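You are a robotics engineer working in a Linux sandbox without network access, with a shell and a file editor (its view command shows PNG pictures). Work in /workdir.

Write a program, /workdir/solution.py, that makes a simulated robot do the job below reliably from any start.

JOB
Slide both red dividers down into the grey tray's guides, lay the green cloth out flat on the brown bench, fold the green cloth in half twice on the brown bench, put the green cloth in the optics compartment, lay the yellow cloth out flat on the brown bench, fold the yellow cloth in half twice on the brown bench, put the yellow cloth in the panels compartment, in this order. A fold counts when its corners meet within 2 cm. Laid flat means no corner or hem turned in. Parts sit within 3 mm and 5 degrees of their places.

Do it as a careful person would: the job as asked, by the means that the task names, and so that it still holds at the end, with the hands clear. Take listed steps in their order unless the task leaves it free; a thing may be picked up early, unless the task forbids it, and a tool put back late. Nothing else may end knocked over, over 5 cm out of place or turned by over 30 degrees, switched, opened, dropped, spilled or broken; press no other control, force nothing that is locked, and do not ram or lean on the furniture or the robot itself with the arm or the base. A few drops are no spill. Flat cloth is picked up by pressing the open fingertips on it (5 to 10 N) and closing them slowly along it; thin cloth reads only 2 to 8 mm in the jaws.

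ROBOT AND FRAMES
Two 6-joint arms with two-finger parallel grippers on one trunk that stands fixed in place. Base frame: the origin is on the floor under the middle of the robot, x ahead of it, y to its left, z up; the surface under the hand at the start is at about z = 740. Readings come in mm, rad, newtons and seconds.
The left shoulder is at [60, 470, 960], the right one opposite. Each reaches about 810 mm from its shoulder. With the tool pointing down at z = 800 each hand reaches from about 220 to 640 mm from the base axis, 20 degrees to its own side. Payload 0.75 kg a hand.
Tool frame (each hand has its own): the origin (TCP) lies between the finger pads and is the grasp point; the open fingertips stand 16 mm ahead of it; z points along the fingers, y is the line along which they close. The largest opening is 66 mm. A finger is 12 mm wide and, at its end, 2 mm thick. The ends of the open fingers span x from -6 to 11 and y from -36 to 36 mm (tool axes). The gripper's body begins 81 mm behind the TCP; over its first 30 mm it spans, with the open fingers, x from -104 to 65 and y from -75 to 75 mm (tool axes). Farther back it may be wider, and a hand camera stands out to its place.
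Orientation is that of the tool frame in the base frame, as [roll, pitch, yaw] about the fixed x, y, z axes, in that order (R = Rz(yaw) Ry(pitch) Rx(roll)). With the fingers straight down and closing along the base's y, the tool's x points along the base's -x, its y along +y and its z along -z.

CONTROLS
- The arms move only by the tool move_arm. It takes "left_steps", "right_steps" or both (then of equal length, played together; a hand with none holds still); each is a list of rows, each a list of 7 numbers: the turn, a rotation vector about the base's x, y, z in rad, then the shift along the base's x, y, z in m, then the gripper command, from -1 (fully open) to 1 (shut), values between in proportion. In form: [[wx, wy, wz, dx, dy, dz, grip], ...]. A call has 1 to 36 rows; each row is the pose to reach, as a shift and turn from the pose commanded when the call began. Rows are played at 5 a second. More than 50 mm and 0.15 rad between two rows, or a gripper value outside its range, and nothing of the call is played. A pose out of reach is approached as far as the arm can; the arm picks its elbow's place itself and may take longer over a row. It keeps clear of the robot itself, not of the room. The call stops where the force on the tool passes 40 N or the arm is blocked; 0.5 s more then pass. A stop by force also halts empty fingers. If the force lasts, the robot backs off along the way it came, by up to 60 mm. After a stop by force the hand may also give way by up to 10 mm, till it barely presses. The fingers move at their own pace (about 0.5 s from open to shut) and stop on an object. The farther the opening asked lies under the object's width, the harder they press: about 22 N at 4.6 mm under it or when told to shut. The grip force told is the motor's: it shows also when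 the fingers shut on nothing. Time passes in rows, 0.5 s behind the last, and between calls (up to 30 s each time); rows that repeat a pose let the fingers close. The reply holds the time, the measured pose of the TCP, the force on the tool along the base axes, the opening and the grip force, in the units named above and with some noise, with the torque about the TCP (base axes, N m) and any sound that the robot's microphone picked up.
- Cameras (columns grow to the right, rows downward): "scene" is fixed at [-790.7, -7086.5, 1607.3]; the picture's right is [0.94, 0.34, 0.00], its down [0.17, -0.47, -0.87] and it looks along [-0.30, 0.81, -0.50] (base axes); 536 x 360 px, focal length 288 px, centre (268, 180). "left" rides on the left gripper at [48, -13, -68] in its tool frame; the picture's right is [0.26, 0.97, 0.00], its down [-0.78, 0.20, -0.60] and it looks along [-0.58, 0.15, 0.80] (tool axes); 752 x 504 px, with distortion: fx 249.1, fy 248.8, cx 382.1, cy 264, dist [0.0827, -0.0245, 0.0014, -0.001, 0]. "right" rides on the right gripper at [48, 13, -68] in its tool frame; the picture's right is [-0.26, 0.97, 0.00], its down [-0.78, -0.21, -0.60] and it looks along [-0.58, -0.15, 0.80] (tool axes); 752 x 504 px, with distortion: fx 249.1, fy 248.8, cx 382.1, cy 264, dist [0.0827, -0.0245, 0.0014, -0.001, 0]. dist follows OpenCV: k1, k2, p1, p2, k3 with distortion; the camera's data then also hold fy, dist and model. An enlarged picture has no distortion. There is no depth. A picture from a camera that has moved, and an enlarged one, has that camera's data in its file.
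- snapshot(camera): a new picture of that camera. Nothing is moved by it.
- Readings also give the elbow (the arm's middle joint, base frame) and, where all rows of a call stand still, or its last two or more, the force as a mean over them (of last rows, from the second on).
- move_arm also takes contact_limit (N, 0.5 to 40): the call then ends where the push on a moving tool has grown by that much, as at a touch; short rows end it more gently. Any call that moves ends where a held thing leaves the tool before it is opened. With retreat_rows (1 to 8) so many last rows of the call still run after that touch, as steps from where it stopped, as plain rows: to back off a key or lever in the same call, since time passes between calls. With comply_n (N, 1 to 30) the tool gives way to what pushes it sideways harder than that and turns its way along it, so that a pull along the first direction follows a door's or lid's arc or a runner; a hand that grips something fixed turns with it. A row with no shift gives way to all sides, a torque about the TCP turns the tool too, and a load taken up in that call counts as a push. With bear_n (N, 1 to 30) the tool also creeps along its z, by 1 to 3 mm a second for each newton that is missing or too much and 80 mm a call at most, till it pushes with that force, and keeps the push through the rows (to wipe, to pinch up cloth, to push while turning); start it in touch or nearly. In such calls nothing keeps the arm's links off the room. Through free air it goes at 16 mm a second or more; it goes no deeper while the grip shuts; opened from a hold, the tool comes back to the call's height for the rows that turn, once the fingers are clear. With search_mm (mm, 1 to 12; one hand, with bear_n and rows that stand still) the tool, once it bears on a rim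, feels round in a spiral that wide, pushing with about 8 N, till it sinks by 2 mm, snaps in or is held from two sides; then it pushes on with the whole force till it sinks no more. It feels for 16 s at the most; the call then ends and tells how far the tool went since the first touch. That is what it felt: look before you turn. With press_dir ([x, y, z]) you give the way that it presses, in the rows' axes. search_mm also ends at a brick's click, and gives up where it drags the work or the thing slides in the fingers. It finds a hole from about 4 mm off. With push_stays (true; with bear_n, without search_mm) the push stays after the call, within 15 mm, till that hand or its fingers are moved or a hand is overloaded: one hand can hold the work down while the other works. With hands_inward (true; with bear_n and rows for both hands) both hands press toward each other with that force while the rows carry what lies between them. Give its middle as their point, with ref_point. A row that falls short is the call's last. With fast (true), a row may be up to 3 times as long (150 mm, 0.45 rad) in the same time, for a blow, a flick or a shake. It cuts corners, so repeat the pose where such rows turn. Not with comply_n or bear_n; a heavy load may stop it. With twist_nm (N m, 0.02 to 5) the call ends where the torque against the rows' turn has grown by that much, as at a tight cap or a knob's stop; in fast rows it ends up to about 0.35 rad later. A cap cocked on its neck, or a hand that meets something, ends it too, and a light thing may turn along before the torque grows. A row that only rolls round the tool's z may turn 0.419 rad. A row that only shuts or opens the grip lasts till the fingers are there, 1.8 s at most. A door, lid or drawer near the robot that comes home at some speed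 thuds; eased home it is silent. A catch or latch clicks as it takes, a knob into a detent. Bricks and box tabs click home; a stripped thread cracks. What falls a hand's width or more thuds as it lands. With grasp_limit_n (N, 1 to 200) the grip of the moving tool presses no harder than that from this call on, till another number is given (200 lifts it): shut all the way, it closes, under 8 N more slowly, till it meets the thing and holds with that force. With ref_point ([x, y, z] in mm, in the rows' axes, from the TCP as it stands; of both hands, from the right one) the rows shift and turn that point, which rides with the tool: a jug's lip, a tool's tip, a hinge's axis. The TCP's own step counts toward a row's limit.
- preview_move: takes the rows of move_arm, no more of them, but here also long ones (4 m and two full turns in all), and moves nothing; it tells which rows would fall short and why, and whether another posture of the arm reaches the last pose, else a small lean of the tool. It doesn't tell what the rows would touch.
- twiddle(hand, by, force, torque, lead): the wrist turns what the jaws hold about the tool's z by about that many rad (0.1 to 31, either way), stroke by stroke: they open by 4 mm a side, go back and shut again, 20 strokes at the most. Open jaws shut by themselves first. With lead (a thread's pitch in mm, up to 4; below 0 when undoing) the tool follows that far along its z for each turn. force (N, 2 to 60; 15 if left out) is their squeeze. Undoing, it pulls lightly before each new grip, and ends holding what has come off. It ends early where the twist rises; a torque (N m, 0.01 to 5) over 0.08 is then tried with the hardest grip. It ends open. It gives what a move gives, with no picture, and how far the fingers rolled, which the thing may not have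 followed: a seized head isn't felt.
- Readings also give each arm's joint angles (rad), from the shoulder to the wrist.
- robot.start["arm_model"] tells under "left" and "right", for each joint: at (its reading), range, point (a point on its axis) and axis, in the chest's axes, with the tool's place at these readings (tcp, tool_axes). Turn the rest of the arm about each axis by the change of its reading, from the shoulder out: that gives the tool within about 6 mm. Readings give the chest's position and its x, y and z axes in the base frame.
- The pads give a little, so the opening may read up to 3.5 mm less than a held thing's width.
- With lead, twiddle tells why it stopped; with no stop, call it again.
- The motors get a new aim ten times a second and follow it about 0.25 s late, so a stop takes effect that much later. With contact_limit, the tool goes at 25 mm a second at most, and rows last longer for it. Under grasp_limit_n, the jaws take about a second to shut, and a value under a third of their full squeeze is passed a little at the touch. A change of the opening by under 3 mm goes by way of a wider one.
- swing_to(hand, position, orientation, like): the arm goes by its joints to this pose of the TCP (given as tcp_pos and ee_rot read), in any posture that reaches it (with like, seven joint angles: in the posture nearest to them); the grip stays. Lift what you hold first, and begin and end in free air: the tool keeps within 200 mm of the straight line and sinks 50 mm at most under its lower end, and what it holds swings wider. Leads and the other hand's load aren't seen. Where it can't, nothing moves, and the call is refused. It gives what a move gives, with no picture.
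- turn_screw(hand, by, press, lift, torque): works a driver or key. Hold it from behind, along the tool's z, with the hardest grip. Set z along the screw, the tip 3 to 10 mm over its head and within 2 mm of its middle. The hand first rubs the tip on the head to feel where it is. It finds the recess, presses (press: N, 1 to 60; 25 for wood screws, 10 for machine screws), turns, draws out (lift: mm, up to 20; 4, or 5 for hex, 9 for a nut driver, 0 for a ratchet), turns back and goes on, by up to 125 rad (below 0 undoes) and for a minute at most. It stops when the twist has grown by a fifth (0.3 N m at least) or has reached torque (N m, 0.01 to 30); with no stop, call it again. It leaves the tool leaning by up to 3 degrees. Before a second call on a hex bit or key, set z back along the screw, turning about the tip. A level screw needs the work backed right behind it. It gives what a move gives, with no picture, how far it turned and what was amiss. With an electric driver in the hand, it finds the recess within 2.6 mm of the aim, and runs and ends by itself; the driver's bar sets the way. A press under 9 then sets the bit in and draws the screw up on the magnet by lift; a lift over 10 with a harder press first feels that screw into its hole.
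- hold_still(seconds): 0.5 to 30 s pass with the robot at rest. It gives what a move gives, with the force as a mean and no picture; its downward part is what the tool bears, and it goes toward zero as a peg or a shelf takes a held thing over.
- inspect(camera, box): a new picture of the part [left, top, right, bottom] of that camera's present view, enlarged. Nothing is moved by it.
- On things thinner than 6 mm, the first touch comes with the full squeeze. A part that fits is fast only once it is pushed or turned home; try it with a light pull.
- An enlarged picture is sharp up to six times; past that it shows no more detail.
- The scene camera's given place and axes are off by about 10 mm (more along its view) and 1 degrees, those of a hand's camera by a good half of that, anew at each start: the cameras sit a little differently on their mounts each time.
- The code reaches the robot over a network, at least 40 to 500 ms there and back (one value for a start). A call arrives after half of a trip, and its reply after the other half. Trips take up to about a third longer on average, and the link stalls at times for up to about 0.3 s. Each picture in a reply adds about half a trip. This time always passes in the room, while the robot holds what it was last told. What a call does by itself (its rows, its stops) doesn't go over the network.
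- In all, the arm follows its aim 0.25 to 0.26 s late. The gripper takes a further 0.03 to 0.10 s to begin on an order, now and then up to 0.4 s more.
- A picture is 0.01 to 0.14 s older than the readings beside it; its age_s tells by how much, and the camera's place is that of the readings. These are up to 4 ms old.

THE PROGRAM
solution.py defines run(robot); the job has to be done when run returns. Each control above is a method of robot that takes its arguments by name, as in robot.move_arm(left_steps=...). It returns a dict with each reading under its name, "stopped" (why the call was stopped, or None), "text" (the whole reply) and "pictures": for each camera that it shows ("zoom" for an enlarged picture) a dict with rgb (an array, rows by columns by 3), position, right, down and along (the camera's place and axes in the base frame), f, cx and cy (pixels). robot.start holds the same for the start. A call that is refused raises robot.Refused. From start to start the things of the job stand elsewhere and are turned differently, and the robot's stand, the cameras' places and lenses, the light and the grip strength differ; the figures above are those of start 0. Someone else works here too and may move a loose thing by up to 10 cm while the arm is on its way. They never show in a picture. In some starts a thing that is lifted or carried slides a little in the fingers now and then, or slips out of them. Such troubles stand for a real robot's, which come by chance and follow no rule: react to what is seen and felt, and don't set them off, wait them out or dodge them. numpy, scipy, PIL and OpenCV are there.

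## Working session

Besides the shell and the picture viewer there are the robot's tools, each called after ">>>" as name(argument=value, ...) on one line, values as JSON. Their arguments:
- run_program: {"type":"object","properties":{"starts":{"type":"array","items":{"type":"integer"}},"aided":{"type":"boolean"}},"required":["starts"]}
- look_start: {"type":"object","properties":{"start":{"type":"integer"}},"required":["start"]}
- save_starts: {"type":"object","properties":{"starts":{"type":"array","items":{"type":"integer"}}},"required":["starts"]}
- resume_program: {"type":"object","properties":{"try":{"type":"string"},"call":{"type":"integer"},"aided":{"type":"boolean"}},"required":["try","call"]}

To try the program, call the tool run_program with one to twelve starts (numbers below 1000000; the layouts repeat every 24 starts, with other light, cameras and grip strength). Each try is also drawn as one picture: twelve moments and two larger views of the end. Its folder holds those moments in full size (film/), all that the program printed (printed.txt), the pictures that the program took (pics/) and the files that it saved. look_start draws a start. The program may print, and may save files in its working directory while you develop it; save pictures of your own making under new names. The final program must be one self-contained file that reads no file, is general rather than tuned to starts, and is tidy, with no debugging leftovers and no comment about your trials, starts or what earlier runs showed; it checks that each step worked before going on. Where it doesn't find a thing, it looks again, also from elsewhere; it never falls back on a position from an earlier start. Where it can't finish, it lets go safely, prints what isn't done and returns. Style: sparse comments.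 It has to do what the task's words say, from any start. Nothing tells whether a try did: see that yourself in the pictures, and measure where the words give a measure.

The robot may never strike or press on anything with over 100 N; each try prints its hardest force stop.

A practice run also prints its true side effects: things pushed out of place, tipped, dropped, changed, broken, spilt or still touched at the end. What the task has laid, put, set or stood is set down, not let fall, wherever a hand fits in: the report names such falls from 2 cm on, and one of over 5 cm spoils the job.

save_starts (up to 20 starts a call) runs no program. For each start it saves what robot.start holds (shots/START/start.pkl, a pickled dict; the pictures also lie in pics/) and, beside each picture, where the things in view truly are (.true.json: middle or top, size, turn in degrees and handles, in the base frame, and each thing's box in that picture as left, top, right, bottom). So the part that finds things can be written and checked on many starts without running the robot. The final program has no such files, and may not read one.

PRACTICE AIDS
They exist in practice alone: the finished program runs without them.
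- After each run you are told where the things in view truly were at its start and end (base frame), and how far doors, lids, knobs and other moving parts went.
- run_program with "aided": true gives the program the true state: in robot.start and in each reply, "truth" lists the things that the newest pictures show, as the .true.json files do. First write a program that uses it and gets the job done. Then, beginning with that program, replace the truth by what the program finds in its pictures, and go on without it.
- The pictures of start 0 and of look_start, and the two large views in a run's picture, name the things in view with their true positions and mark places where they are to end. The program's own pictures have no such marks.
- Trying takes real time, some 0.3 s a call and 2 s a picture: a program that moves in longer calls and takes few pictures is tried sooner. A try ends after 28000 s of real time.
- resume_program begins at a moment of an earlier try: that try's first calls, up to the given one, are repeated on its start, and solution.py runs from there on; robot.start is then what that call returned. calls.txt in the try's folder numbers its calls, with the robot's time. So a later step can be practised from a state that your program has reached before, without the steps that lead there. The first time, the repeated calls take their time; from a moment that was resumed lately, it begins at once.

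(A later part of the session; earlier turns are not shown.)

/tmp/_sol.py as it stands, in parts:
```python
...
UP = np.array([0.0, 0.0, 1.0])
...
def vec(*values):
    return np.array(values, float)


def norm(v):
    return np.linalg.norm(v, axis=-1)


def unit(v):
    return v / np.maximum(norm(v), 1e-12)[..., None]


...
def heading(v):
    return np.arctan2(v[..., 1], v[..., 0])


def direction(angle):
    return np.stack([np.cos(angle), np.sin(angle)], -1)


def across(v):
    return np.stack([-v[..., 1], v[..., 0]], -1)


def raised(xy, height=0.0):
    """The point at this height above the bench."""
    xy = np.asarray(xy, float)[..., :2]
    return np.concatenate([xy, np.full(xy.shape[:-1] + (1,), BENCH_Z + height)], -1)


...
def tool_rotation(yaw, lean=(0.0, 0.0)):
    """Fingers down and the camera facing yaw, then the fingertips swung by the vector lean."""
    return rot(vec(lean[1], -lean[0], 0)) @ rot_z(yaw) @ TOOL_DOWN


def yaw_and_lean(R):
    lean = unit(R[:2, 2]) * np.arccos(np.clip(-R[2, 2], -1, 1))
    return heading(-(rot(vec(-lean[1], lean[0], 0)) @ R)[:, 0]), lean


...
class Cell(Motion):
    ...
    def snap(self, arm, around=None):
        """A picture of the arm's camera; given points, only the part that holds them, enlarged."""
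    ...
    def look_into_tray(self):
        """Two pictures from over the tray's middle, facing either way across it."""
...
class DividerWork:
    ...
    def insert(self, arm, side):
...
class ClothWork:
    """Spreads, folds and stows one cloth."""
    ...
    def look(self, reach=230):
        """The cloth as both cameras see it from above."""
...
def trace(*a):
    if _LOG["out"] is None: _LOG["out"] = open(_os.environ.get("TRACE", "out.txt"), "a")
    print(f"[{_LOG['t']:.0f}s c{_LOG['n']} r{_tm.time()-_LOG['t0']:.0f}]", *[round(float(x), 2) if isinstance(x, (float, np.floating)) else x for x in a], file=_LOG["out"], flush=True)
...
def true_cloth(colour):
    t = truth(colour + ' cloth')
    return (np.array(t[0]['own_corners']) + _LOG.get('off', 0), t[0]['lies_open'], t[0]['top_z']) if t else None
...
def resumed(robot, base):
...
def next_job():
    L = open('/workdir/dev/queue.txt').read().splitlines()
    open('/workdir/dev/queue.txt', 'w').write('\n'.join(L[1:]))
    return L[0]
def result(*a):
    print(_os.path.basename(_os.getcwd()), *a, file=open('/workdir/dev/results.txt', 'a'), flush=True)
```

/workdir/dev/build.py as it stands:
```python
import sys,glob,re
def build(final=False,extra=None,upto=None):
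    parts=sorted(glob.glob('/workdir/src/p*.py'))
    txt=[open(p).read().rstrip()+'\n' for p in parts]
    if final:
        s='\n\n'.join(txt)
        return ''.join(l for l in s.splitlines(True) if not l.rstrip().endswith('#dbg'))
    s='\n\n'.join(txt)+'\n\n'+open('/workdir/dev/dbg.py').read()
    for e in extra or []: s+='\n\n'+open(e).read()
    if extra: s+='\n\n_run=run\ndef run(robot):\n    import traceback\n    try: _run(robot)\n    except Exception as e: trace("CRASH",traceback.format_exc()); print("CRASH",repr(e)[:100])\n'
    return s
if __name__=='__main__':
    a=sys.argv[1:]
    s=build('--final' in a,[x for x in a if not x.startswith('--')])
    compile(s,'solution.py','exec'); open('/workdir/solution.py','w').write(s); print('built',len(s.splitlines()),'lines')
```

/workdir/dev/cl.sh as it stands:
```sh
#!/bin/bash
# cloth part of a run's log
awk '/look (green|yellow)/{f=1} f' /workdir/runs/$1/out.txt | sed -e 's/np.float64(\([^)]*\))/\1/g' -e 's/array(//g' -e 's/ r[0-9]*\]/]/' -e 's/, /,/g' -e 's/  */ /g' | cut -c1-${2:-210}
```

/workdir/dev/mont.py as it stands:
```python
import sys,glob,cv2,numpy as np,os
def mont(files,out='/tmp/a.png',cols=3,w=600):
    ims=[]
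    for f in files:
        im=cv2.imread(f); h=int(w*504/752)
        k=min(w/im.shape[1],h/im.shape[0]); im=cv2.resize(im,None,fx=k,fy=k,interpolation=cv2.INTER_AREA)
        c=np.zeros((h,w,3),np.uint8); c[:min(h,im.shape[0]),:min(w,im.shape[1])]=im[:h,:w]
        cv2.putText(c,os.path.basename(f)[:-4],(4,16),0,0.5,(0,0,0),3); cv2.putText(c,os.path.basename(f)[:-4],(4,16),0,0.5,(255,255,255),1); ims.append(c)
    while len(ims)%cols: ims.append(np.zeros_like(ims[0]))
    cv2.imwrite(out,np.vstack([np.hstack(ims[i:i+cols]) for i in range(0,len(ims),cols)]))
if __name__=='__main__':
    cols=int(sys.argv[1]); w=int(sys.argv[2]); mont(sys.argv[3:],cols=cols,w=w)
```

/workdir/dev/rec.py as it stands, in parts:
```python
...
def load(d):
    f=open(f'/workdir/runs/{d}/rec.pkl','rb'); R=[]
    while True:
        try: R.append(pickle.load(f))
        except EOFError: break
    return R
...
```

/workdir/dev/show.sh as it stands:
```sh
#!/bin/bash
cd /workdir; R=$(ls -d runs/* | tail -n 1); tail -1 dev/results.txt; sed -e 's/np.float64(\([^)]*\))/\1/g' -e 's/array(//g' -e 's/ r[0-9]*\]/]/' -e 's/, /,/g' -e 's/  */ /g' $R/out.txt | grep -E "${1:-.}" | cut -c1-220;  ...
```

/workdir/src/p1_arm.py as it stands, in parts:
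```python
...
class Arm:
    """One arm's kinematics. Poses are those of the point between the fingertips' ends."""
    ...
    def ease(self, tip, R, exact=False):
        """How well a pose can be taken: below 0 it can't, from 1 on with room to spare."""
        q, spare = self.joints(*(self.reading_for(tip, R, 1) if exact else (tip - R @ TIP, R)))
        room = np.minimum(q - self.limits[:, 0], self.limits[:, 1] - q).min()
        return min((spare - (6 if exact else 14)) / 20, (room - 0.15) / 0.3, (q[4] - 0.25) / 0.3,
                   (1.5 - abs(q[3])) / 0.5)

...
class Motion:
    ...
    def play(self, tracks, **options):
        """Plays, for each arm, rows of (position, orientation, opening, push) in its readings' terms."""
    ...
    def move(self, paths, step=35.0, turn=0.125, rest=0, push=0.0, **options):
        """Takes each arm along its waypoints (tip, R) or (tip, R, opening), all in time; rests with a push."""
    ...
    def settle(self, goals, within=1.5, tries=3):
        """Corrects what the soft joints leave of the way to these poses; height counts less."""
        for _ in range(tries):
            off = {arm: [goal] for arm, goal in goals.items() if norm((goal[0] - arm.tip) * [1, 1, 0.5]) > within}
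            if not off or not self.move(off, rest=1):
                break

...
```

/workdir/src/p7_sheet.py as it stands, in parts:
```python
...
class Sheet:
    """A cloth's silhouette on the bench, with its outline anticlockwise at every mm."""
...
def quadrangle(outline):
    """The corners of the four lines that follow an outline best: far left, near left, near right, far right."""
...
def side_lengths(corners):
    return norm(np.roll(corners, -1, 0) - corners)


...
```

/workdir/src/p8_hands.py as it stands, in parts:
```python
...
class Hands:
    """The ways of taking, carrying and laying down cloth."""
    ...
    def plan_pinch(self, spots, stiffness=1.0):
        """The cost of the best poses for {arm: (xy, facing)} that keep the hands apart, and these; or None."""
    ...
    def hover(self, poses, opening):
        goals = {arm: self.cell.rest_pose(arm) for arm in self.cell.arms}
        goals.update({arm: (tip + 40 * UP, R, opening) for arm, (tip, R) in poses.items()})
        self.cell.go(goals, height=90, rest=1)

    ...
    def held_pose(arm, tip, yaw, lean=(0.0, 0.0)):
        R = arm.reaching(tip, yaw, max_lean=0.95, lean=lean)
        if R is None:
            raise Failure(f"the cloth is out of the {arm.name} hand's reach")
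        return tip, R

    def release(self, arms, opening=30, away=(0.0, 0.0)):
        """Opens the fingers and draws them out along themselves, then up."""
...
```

```bash
cd /workdir && tail -n 3 dev/results.txt; F=""; for r in $(ls -d runs/* | tail -n 3); do sed -e 's/np.float64(\([^)]*\))/\1/g' -e 's/ r[0-9]*\]/]/' -e 's/, /,/g' $r/out.txt | cut -c1-200; F="$F $(ls $r/pics/*.png | tail -n 4)"; done; python3 dev/mont.py 4 470 $F
```

```text
028_start0 L=dict(at=0.6,inside=14,opening=44,tilt=0.05,follow=1),R=dict(at=0.5,inside=14,opening=44,tilt=0.05,follow=0) | w [1.9, 2.6] moved [[0, 21, 46], [-6, -36, 43], [2, -37, 58], [-12, -9, 2]] None
029_start0 L=dict(at='corner',inside=26,opening=44,slant=0),R=dict(at='foldcorner',inside=18,opening=44,slant=0) | w [2.2, 0.0] moved [[1, 14, -15], [-2, 9, 35], [-2, -7, 54], [-5, 17, 0]] None
030_start0 push=14,L=dict(at=0.6,inside=16,opening=50,slant=0),R=dict(at='fold',inside=10,opening=50,slant=0) | w [3.3, 1.9] moved [[-41, 2, -17], [-27, -1, 16], [-50, -5, 15], [-20, 6, 0]] None
[225s c5] pressed [([-0.2,-0.2,2.1],[0.8,-0.3,12.1],0.2),([0.0,-0.7,2.0],[-0.1,0.8,10.1],0.2)]
[230s c8] closed [([1.0,-20.6,2.5],[-1.8,4.2,11.5],1.9),([0.5,0.4,2.5],[-1.5,-0.6,11.4],10.7)]
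[228s c7] pressed [([0.7,0.3,2.6],[-2.9,3.9,12.9],-0.0),([-1.2,-1.4,2.1],[2.8,0.1,8.7],0.0)]
[233s c10] STOP stopped in row 15 (right hand): the held thing left the tool; the commanded pose is now the measured one
[233s c10] closed [([1.2,-3.1,2.9],[0.3,1.3,4.2],3.3),([-3.5,0.1,3.0],[1.2,-0.2,4.3],2.6)]
[226s c5] pressed [([-0.4,-0.1,2.6],[-0.6,1.5,18.8],0.0),([0.0,-0.3,2.4],[-0.6,-0.8,17.7],-0.1)]
[231s c8] STOP stopped in row 11 (left hand): the held thing left the tool; the commanded pose is now the measured one
[231s c8] closed [([-3.6,-6.2,3.1],[-0.1,0.4,5.6],13.3),([0.5,1.9,2.5],[0.4,-0.9,3.8],14.8)]
```

View /tmp/a.png

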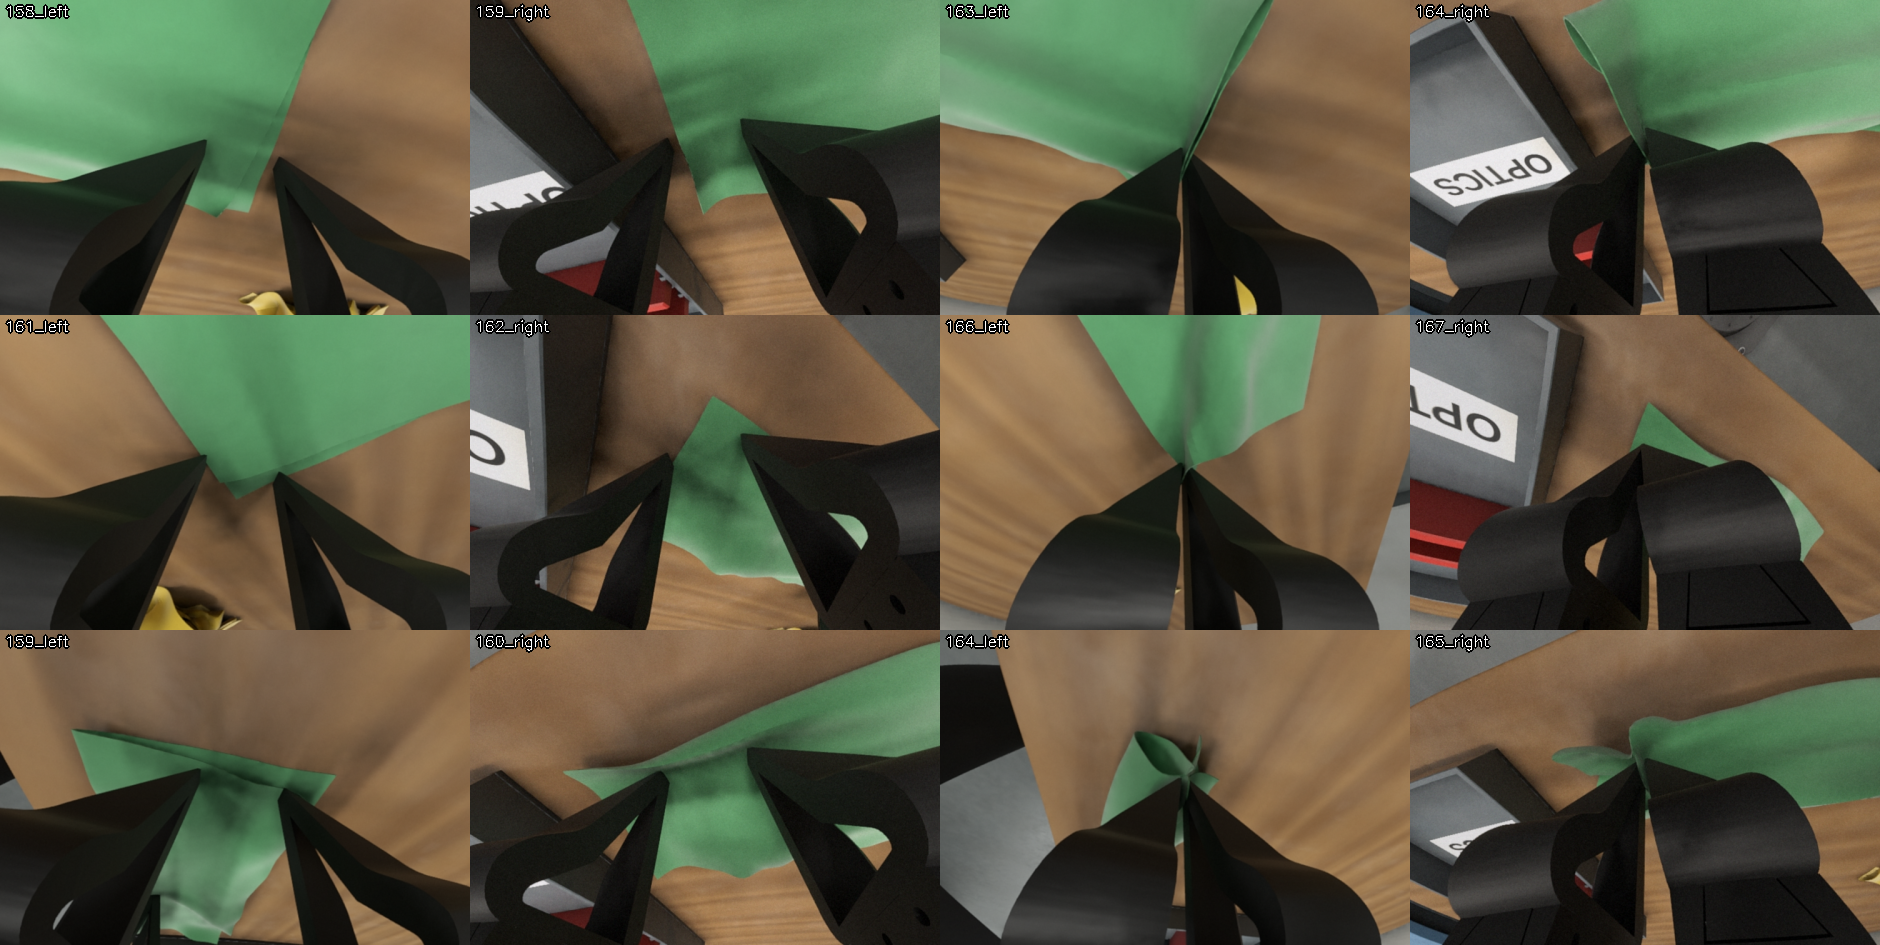

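```bash
cd /workdir && cat > dev/x9.py <<'EOF'
def I(a): return np.rint(a).astype(int).tolist()
def tr(c,order,arm=None):
    c.snap(arm or c.left); t=true_cloth('green')
    if t is None: c.snap(c.right); t=true_cloth('green')
    return t[0][order]-[0,0,740],t[1],t[2]-740
def scoop(c,h,specs,depth,P):
    op=depth+P['gap']; push=P['push']
    poses=h.plan_pinch({a:(xy-out*(depth-op/2),heading(out)+np.pi/2) for a,(xy,out) in specs.items()},4)[1]
    for a,(xy,out) in specs.items():
        yaw,lean=yaw_and_lean(poses[a][1]); poses[a]=poses[a][0],tool_rotation(yaw,lean-out*P['tilt'])
    h.hover(poses,op)
    over={a:(t+12*UP,R,op) for a,(t,R) in poses.items()}
    c.move({a:[p] for a,p in over.items()},step=14,rest=1); c.settle(over,within=1.3,tries=2)
    c.move({a:[(t+(2+5*norm(R[:2,2]))*UP,R)] for a,(t,R) in poses.items()},step=5,rest=2,push=push)
    rows=int(op/2.7)
    c.play({a:[(a.read_p-s*np.r_[out,0]*op/2,a.read_R,op*(1-s),push) for s in np.r_[np.arange(1,rows+1)/rows,1,1]] for a,(xy,out) in specs.items()})
    trace('closed',[((a.tip-raised(xy-out*depth)).round(1).tolist(),a.width) for a,(xy,out) in specs.items()])
    c.move({a:[(raised(xy-out*(depth+3),18),poses[a][1])] for a,(xy,out) in specs.items()},step=8,rest=1)
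    return {a:(xy-out*depth,poses[a][1]) for a,(xy,out) in specs.items()}
def page(c,h,grips,goals,P,tag,order):
    t=tr(c,order,list(grips)[0]); trace(tag,'held',I(t[0]),t[2],[(I(a.tip),a.width) for a in grips])
    paths={}
    for a,(xy,R) in grips.items():
        d=goals[a]-xy; half=norm(d)/2; yaw,lean=yaw_and_lean(R); k=P['peak']
        arc=[(0.25,0.33*half),(0.6,0.7*k*half),(1,k*half),(1.4,0.7*k*half),(1.75,0.33*half),(2,P['height'])]
        paths[a]=[h.held_pose(a,raised(xy+d*far/2,z),yaw,lean-unit(d)*P['lean']*far/2) for far,z in arc]
    c.move(paths,step=P['speed'],rest=1)
    t=tr(c,order,list(grips)[0]); trace(tag,'laid',I(t[0]),t[2],[(I(a.tip),a.width) for a in grips])
    h.release(list(grips),P['ro'],unit(d)*P['away'])
def run(robot):
    job=next_job(); P=dict(base='018_start0',d1=24,d2=30,d3=36,gap=8,aside=40,tilt=0.06,push=7,height=10,lean=0.6,ro=20,away=0,speed=14,peak=0.8,share=0.5,upto=3,first=1,goal=0); P.update(eval('dict('+job+')'))
    c=resumed(robot,P['base']); h=Hands(c); g=ClothWork.__new__(ClothWork); g.cell,g.colour,g.hands=c,'green',h
    sh=Sheet([c.snap(a) for a in c.arms],'green',vec(430,20)); q=quadrangle(sh.outline)
    t=true_cloth('green')[0]; m=q.mean(0); order=np.argsort(heading(t[:,:2]-m)%(2*np.pi)) if P['first']==1 else np.arange(4); r=[]
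    def state(tag,reach):
        sh=g.look(reach); q=quadrangle(sh.outline); t=true_cloth('green'); t3=t[0][order]
        r.extend(['|',tag,I(t3[[0,3]]-t3[1:3]) if tag=='F1' else I(t3-t3.mean(0)),I(side_lengths(q)),t[1],t[2]-740]); return q
    try:
        if P['first']<=1:
            s=P['aside']/258; out=across(unit(q[0]-q[3]))*-1; inn=-across(unit(q[1]-q[2]))
            specs={c.left:(q[0]+s*(q[3]-q[0]),out),c.right:(q[3]+s*(q[0]-q[3]),out)}
            goals={c.left:q[1]+s*(q[2]-q[1])+inn*P['d1'],c.right:q[2]+s*(q[1]-q[2])+inn*P['d1']}
            page(c,h,scoop(c,h,specs,P['d1'],P),goals,P,'F1',order)
            g.where=(q[1]+q[2])/2+inn*65; q=state('F1',190)
        if P['first']<=2<=P['upto']:
            s=P['share']; out=across(unit(q[2]-q[3])); inn=across(unit(q[1]-q[0]))
            page(c,h,scoop(c,h,{c.right:(q[2]+s*(q[3]-q[2]),out)},P['d2'],P) if out[1]<0 else scoop(c,h,{c.right:(q[2]+s*(q[3]-q[2]),-out)},P['d2'],P),{c.right:q[1]+s*(q[0]-q[1])+inn*np.sign(-inn[1])*P['d2']},P,'F2',order)
            g.where=(q[0]+q[1])/2+vec(0,-65); q=state('F2',150)
        if P['upto']>=3:
            a=c.right; out=across(unit(q[2]-q[3])); out*=np.sign(-out[1])
            (xy,R),=scoop(c,h,{a:((q[2]+q[3])/2,out)},P['d3'],P).values()
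            t=tr(c,order,a); trace('stow held',I(t[0]),t[2],a.width)
            tray=c.scene.tray; goal=sorted([tray.centre[:2]+s*112*tray.R[:2,0] for s in (1,-1)],key=lambda p:p[0])[P['goal']]
            yaw,lean=yaw_and_lean(R); L=132-P['d3']; way=vec(0,-1); end=goal+way*(L-66)
            def go(path,**o): c.move({a:[h.held_pose(a,raised(p,z),yaw,-way*l) for p,z,l in path]},rest=1,**o)
            start=end-way*(L+P.get('drag',10))
            go([(xy-out*0.3*L,0.6*L,0),(xy-out*0.8*L,L+15,0),(xy-out*0.8*L,L+55,0),(start,L+55,0),(start,L+12,0)],step=16)
            t=tr(c,order,a); trace('stow hanging',I(t[0]),t[2],I(a.tip),a.width)
            go([(start+way*15,L-12,0),(end-way*0.45*L,0.5*L,0.2),(end-way*8,25,0.35),(end,16,0.35)],step=10)
            t=tr(c,order,a); trace('stow laid',I(t[0]),t[2],I(a.tip),a.width)
            h.release([a],20); c.look_into_tray(); t=true_cloth('green'); t3=t[0][order]
            r.extend(['| stow',I(t3-t3.mean(0)),I(t3.mean(0)[:2]-goal),t[1],t[2]-740])
    except Failure as f: c.snap(c.left); r+=['FAIL',f]
    result(job,*r)
EOF
python3 dev/build.py dev/x9.py && echo 'd1=24' > dev/queue.txt
```

```text
built 1966 lines
```

>>> resume_program(try="018_start0", call=102, aided=true)

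```text
start 0: the program ran to its end; ended at 198 s after 9 calls; force stops 0; side effects: optics cloth is still touched; picture: runs/031_start0/film.png
truly, at the start (base frame, mm): divider middle [439.0, 32.0, 762.0], turned -54.0 degrees; divider middle [332.0, -16.0, 762.0], turned 86.0 degrees; green cloth middle [424.0, 390.0, 760.0], its own corners [[414.0, 370.0, 741.0], [377.0, 331.0, 744.0], [416.0, 279.0, 756.0], [491.0, 452.0, 741.0]], 30% lying open; brown bench top [635.0, 50.0, 740.0], turned -90.0 degrees; yellow cloth middle [626.0, 289.0, 758.0], its own corners [[574.0, 374.0, 743.0], [599.0, 297.0, 741.0], [616.0, 204.0, 741.0], [611.0, 346.0, 760.0]], 22% lying open; panels compartment top [639.0, -260.0, 744.0], turned -90.0 degrees; cloth tray middle [527.0, -260.0, 757.0], turned -90.0 degrees
truly, at the end (base frame, mm): green cloth middle [426.0, 11.0, 745.0], its own corners [[523.0, -101.0, 779.0], [524.0, 115.0, 773.0], [305.0, 147.0, 750.0], [301.0, -107.0, 742.0]], 85% lying open; yellow cloth middle [626.0, 289.0, 758.0], its own corners [[574.0, 374.0, 743.0], [599.0, 297.0, 741.0], [616.0, 204.0, 741.0], [611.0, 346.0, 760.0]], 22% lying open; cloth tray middle [527.0, -260.0, 757.0], turned -90.0 degrees
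```

```bash
cd /workdir && dev/show.sh . 15 5 390
```

```text
031_start0 d1=24 FAIL the hands would meet
[197s c6] closed [([2.6,-0.5,4.7],2.2),([1.1,0.6,4.3],1.9)]
[198s c8] F1 held [[522,116,33],[303,148,10],[299,-106,2],[521,-100,39]] 39.0 [([528,99,753],1.9),([525,-85,752],1.5)]
```

View /tmp/a.png

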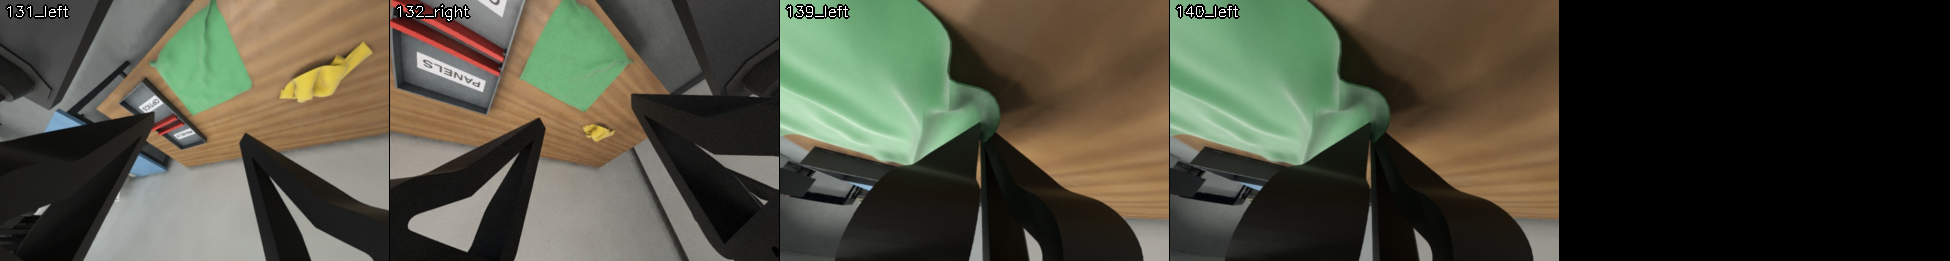

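```bash
cd /workdir && echo 'aside=22' > dev/queue.txt
```

```text
(no output)
```

>>> resume_program(try="018_start0", call=102, aided=true)

```text
start 0: the program ran to its end; ended at 224 s after 24 calls; force stops 0; side effects: optics cloth is still touched; picture: runs/032_start0/film.png
truly, at the start (base frame, mm): divider middle [439.0, 32.0, 762.0], turned -54.0 degrees; divider middle [332.0, -16.0, 762.0], turned 86.0 degrees; green cloth middle [424.0, 390.0, 760.0], its own corners [[414.0, 370.0, 741.0], [377.0, 331.0, 744.0], [416.0, 279.0, 756.0], [491.0, 452.0, 741.0]], 30% lying open; brown bench top [635.0, 50.0, 740.0], turned -90.0 degrees; yellow cloth middle [626.0, 289.0, 758.0], its own corners [[574.0, 374.0, 743.0], [599.0, 297.0, 741.0], [616.0, 204.0, 741.0], [611.0, 346.0, 760.0]], 22% lying open; panels compartment top [639.0, -260.0, 744.0], turned -90.0 degrees; cloth tray middle [527.0, -260.0, 757.0], turned -90.0 degrees
truly, at the end (base frame, mm): divider middle [506.0, -260.0, 766.0], turned -90.0 degrees; divider middle [548.0, -259.0, 766.0], turned 90.0 degrees; green cloth middle [372.0, 16.0, 747.0], its own corners [[349.0, -86.0, 787.0], [323.0, 134.0, 742.0], [296.0, 140.0, 748.0], [338.0, -94.0, 789.0]], 45% lying open; brown bench top [635.0, 50.0, 740.0], turned -90.0 degrees; yellow cloth middle [626.0, 289.0, 758.0], its own corners [[574.0, 374.0, 743.0], [599.0, 297.0, 741.0], [616.0, 204.0, 741.0], [611.0, 346.0, 760.0]], 22% lying open; cloth tray middle [527.0, -260.0, 757.0], turned -90.0 degrees
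```

```bash
cd /workdir && dev/show.sh . 15 5 390
```

```text
032_start0 aside=22 | F1 [[25, -6, -6], [17, 4, 3]] [145, 251, 135, 271] 0.52 17.0 FAIL the cloth is out of the right hand's reach
[199s c8] closed [([2.7,-0.4,4.9],1.9),([0.6,0.6,4.3],1.5)]
[200s c10] F1 held [[526,124,25],[302,145,10],[298,-112,3],[523,-125,22]] 25.0 [([528,118,752],1.9),([525,-104,752],1.5)]
[206s c12] F1 laid [[321,120,25],[292,145,8],[299,-113,2],[317,-102,25]] 26.0 [([328,117,753],1.9),([328,-87,752],1.5)]
[212s c17] look green area 0.555 sure 1.00 sides [145. 251. 135. 271.] gaps [7.2 1.5 1.8 4.3] [[440,153],[296,140],[303,-111],[438,-118]]
[212s c17] truth [[314,-109,4],[317,139,2],[292,145,8],[297,-113,1]] 0.52 17.0
[222s c21] closed [([1.0,-5.1,2.3],2.2)]
[224s c23] F2 held [[321,135,2],[294,141,7],[337,-93,49],[348,-86,47]] 49.0 [([369,-80,753],2.2)]
```

View /tmp/a.png

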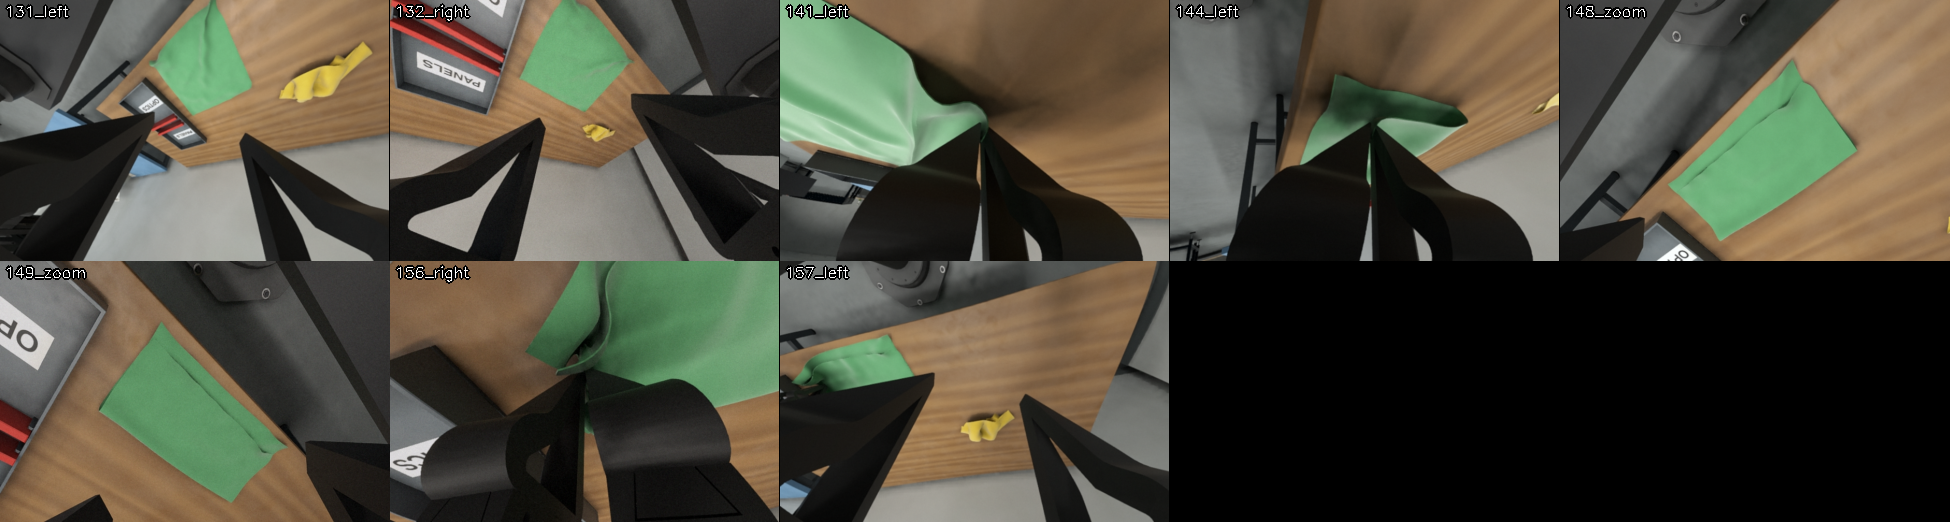

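```bash
cd /workdir
python3 dev/mont.py 9 210 $(ls runs/018_start4/d_*sheet.jpg | tail -n 18) $(ls runs/018_start2/d_*sheet.jpg | head -n 9) $(ls runs/018_start3/d_*sheet.jpg | head -n 9) $(ls runs/018_start1/d_*sheet.jpg | head -n 9) $(ls runs/018_start0/d_*sheet.jpg | head -n 9)
```

```text
(no output)
```

View /tmp/a.png

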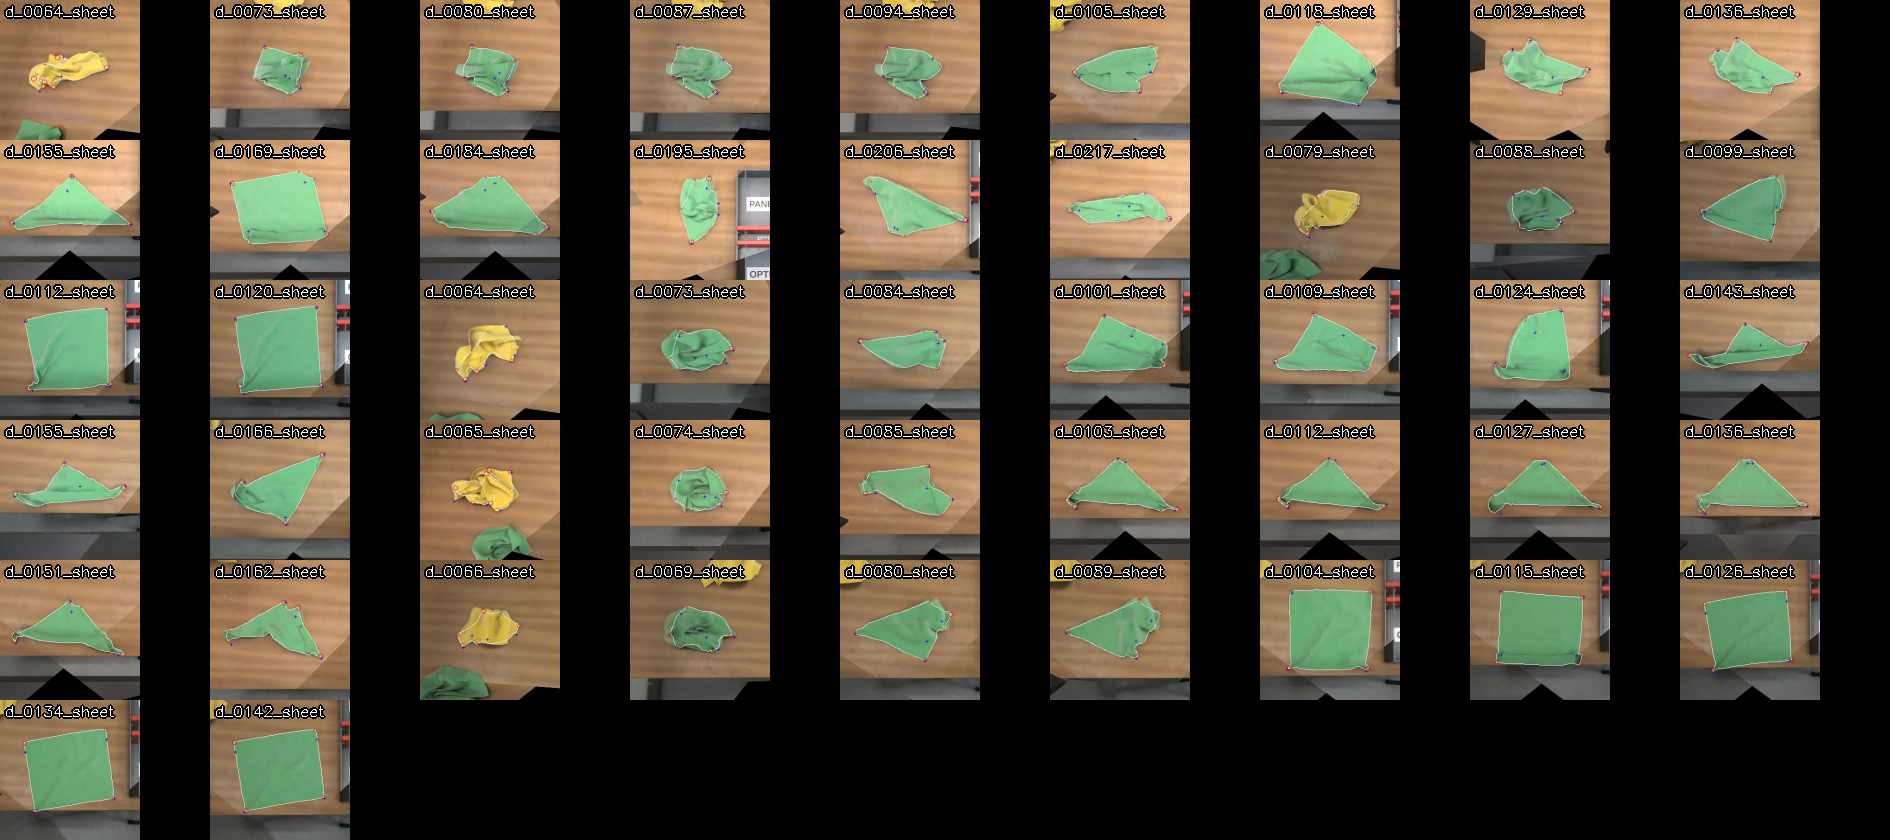

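```bash
cd /workdir && dev/cl.sh 018_start5 170 | grep -vE "over|pressed|closed" | tail -n 22; python3 dev/mont.py 9 210 $(ls runs/018_start5/d_*sheet.jpg | tail -n 9); cat dev/sol.py; cat > dev/t14.py <<'EOF'
import pickle,sys
sys.path.insert(0,'/workdir/dev')
from sol import *
st=pickle.load(open('/workdir/shots/0/start.pkl','rb'))
L,R=Arm('left',st),Arm('right',st)
def least(arm,xy,yaws):
    for lean in (0,.15,.3,.45,.6,.75):
        for s in (1,-1):
            for yaw in yaws:
                Rr=tool_rotation(yaw,s*lean*direction(yaw))
                if min(arm.ease(raised(xy),Rr),arm.ease(raised(xy,45),Rr))>0.25: return f'{lean:.2f}'
    return ' -- '
for name,yaws in (('jaws along x',(np.pi/2,-np.pi/2)),('jaws along y',(0,np.pi))):
    print(name,'right arm; x=',list(range(300,641,40)))
    for y in (140,100,60,20,-20,-60,-100,-140): print(f'{y:5d}',*[least(R,vec(x,y),yaws) for x in range(300,641,40)])
EOF
python3 dev/t14.py
```

```text
[316s c139] truth [[304,65,-736],[172,-44,-693],[259,-252,-732],[287,-102,-739]] 0.57 -682.0
[316s c139] FAIL the green cloth is out of reach
[322s c143] look green area 0.078 sure 0.00 sides [66. 82. 52. 99.] gaps [10.9 3.3 2.6 7.1] [[238,188],[184,149],[207,70],[255,91]]
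[322s c143] truth [[304,65,-736],[172,-44,-693],[259,-252,-732],[287,-102,-739]] 0.57 -682.0
[322s c143] FAIL the green cloth is out of reach
[329s c147] look green area 0.019 sure 0.00 sides [22. 94. 21. 63.] gaps [3.6 3.4 4.2 2.4] [[216,202],[202,219],[203,125],[218,138]]
[329s c147] truth [[304,65,-736],[172,-44,-693],[259,-252,-732],[287,-102,-739]] 0.57 -682.0
[329s c147] FAIL the green cloth is out of reach
[336s c151] CRASH Traceback (most recent call last):
 File "solution.py",line 1887,in run
 try: _run(robot)
 ~~~~^^^^^^^
 File "solution.py",line 1863,in run
 sheet=g.spread(0.85)
 File "solution.py",line 1694,in spread
 sheet = self.look()
 File "solution.py",line 1556,in look
 sheet = Sheet([cell.snap(arm,around if reach < 400 else None) for arm in cell.arms],self.colour,self.where)
 File "solution.py",line 1355,in __init__
 raise Failure(f"the {colour} cloth isn't in sight")
<run_path>.Failure: the green cloth isn't in sight

import os; os.environ.setdefault('TRACE','/tmp/tr.txt'); open(os.environ['TRACE'],'w').close()
import build as _b
open('/tmp/_sol.py','w').write(_b.build())
exec(compile(open('/tmp/_sol.py').read(),'/tmp/_sol.py','exec'))
__all__=[k for k in globals() if not k.startswith('__')]
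jaws along x right arm; x= [300, 340, 380, 420, 460, 500, 540, 580, 620]
  140 0.75  --   --   --   --   --   --   --   -- 
  100 0.45 0.60  --   --   --   --   --   --   -- 
   60 0.15 0.30 0.45 0.75  --   --   --   --   -- 
   20 0.00 0.15 0.15 0.30 0.75  --   --   --   -- 
  -20 0.00 0.00 0.00 0.15 0.30  --   --   --   -- 
  -60 0.00 0.00 0.00 0.00 0.15 0.45  --   --   -- 
 -100 0.00 0.00 0.00 0.00 0.00 0.15 0.60  --   -- 
 -140 0.00 0.00 0.00 0.00 0.00 0.00 0.30  --   -- 
jaws along y right arm; x= [300, 340, 380, 420, 460, 500, 540, 580, 620]
  140  --   --   --   --   --   --   --   --   -- 
  100  --   --   --   --   --   --   --   --   -- 
   60 0.45  --   --   --   --   --   --   --   -- 
   20 0.00 0.15 0.30  --   --   --   --   --   -- 
  -20 0.00 0.00 0.00 0.15 0.45  --   --   --   -- 
  -60 0.00 0.00 0.00 0.00 0.15 0.30  --   --   -- 
 -100 0.00 0.00 0.00 0.00 0.00 0.15 0.30 0.75  -- 
 -140 0.00 0.00 0.00 0.00 0.00 0.00 0.15 0.45  -- 
```

View /tmp/a.png

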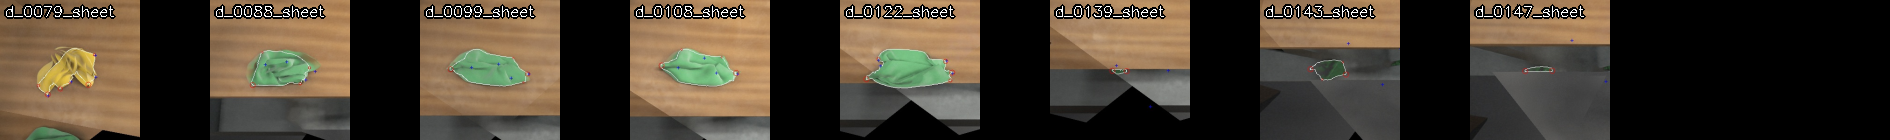

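```bash
cd /workdir && cat > dev/t14.py <<'EOF'
import pickle,sys,json,glob
sys.path.insert(0,'/workdir/dev')
from sol import *
out=[]
for s in range(24):
    d={}
    for f in glob.glob(f'/workdir/shots/{s}/pics/*.true.json'):
        for t in json.load(open(f))['things']: d[t['name']]=t
    b=d['brown bench']['top']; out.append((s,int(b[0]-350),int(b[1])))
print(out)
st=pickle.load(open('/workdir/shots/0/start.pkl','rb'))
L,R=Arm('left',st),Arm('right',st)
print(R.links,R.shoulder)
def far(y,yaw,lean,m=0.25,h=20):
    Rr=tool_rotation(yaw,lean*direction(yaw))
    xs=[x for x in range(400,700,2) if min(R.ease(raised((x,y)),Rr),R.ease(raised((x,y),h),Rr))>m]
    return max(xs,default=0)
for y in (-60,-80,-100,-120):
    print(y,[(dev,[far(y,np.radians(90-dev),l) for l in (0.15,0.3,0.45,0.6)]) for dev in (0,15,30,45)])
EOF
python3 dev/t14.py
```

```text
Traceback (most recent call last):
  File "/workdir/dev/t14.py", line 9, in <module>
    b=d['brown bench']['top']; out.append((s,int(b[0]-350),int(b[1])))
      ~^^^^^^^^^^^^^^^
KeyError: 'brown bench'
```

```bash
cd /workdir && sed -i "s/b=d\['brown bench'\]\['top'\]; out.append((s,int(b\[0\]-350),int(b\[1\])))/b=d['brown bench']['top'] if 'brown bench' in d else np.add(d.get('cloth tray',{'centre':[0,0,0]})['centre'],[108,310,0]); out.append((s,int(b[0]-350),int(b[1])))/" dev/t14.py && python3 dev/t14.py
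```

```text
[(0, 285, 50), (1, 235, -100), (2, 235, 100), (3, 235, 0), (4, 235, 0), (5, 285, -50), (6, 235, 100), (7, 235, -100), (8, 235, -100), (9, 285, -50), (10, 235, -100), (11, 235, -200), (12, 235, 0), (13, 235, 0), (14, 285, -50), (15, 235, -100), (16, 285, 50), (17, 235, 0), (18, 235, 0), (19, 285, -50), (20, 235, 0), (21, 235, 0), (22, -242, 310), (23, 235, 0)]
[305.8  300.05 199.76] [  60.2 -470.1  959.9]
-60 [(0, [470, 492, 508, 516]), (15, [476, 506, 530, 546]), (30, [480, 516, 546, 566]), (45, [482, 520, 552, 578])]
-80 [(0, [488, 508, 522, 530]), (15, [494, 522, 544, 558]), (30, [498, 532, 560, 580]), (45, [500, 538, 568, 592])]
-100 [(0, [504, 522, 534, 540]), (15, [510, 536, 556, 568]), (30, [514, 546, 572, 592]), (45, [518, 552, 582, 604])]
-120 [(0, [518, 534, 546, 550]), (15, [524, 550, 568, 578]), (30, [530, 560, 584, 602]), (45, [532, 566, 594, 616])]
```

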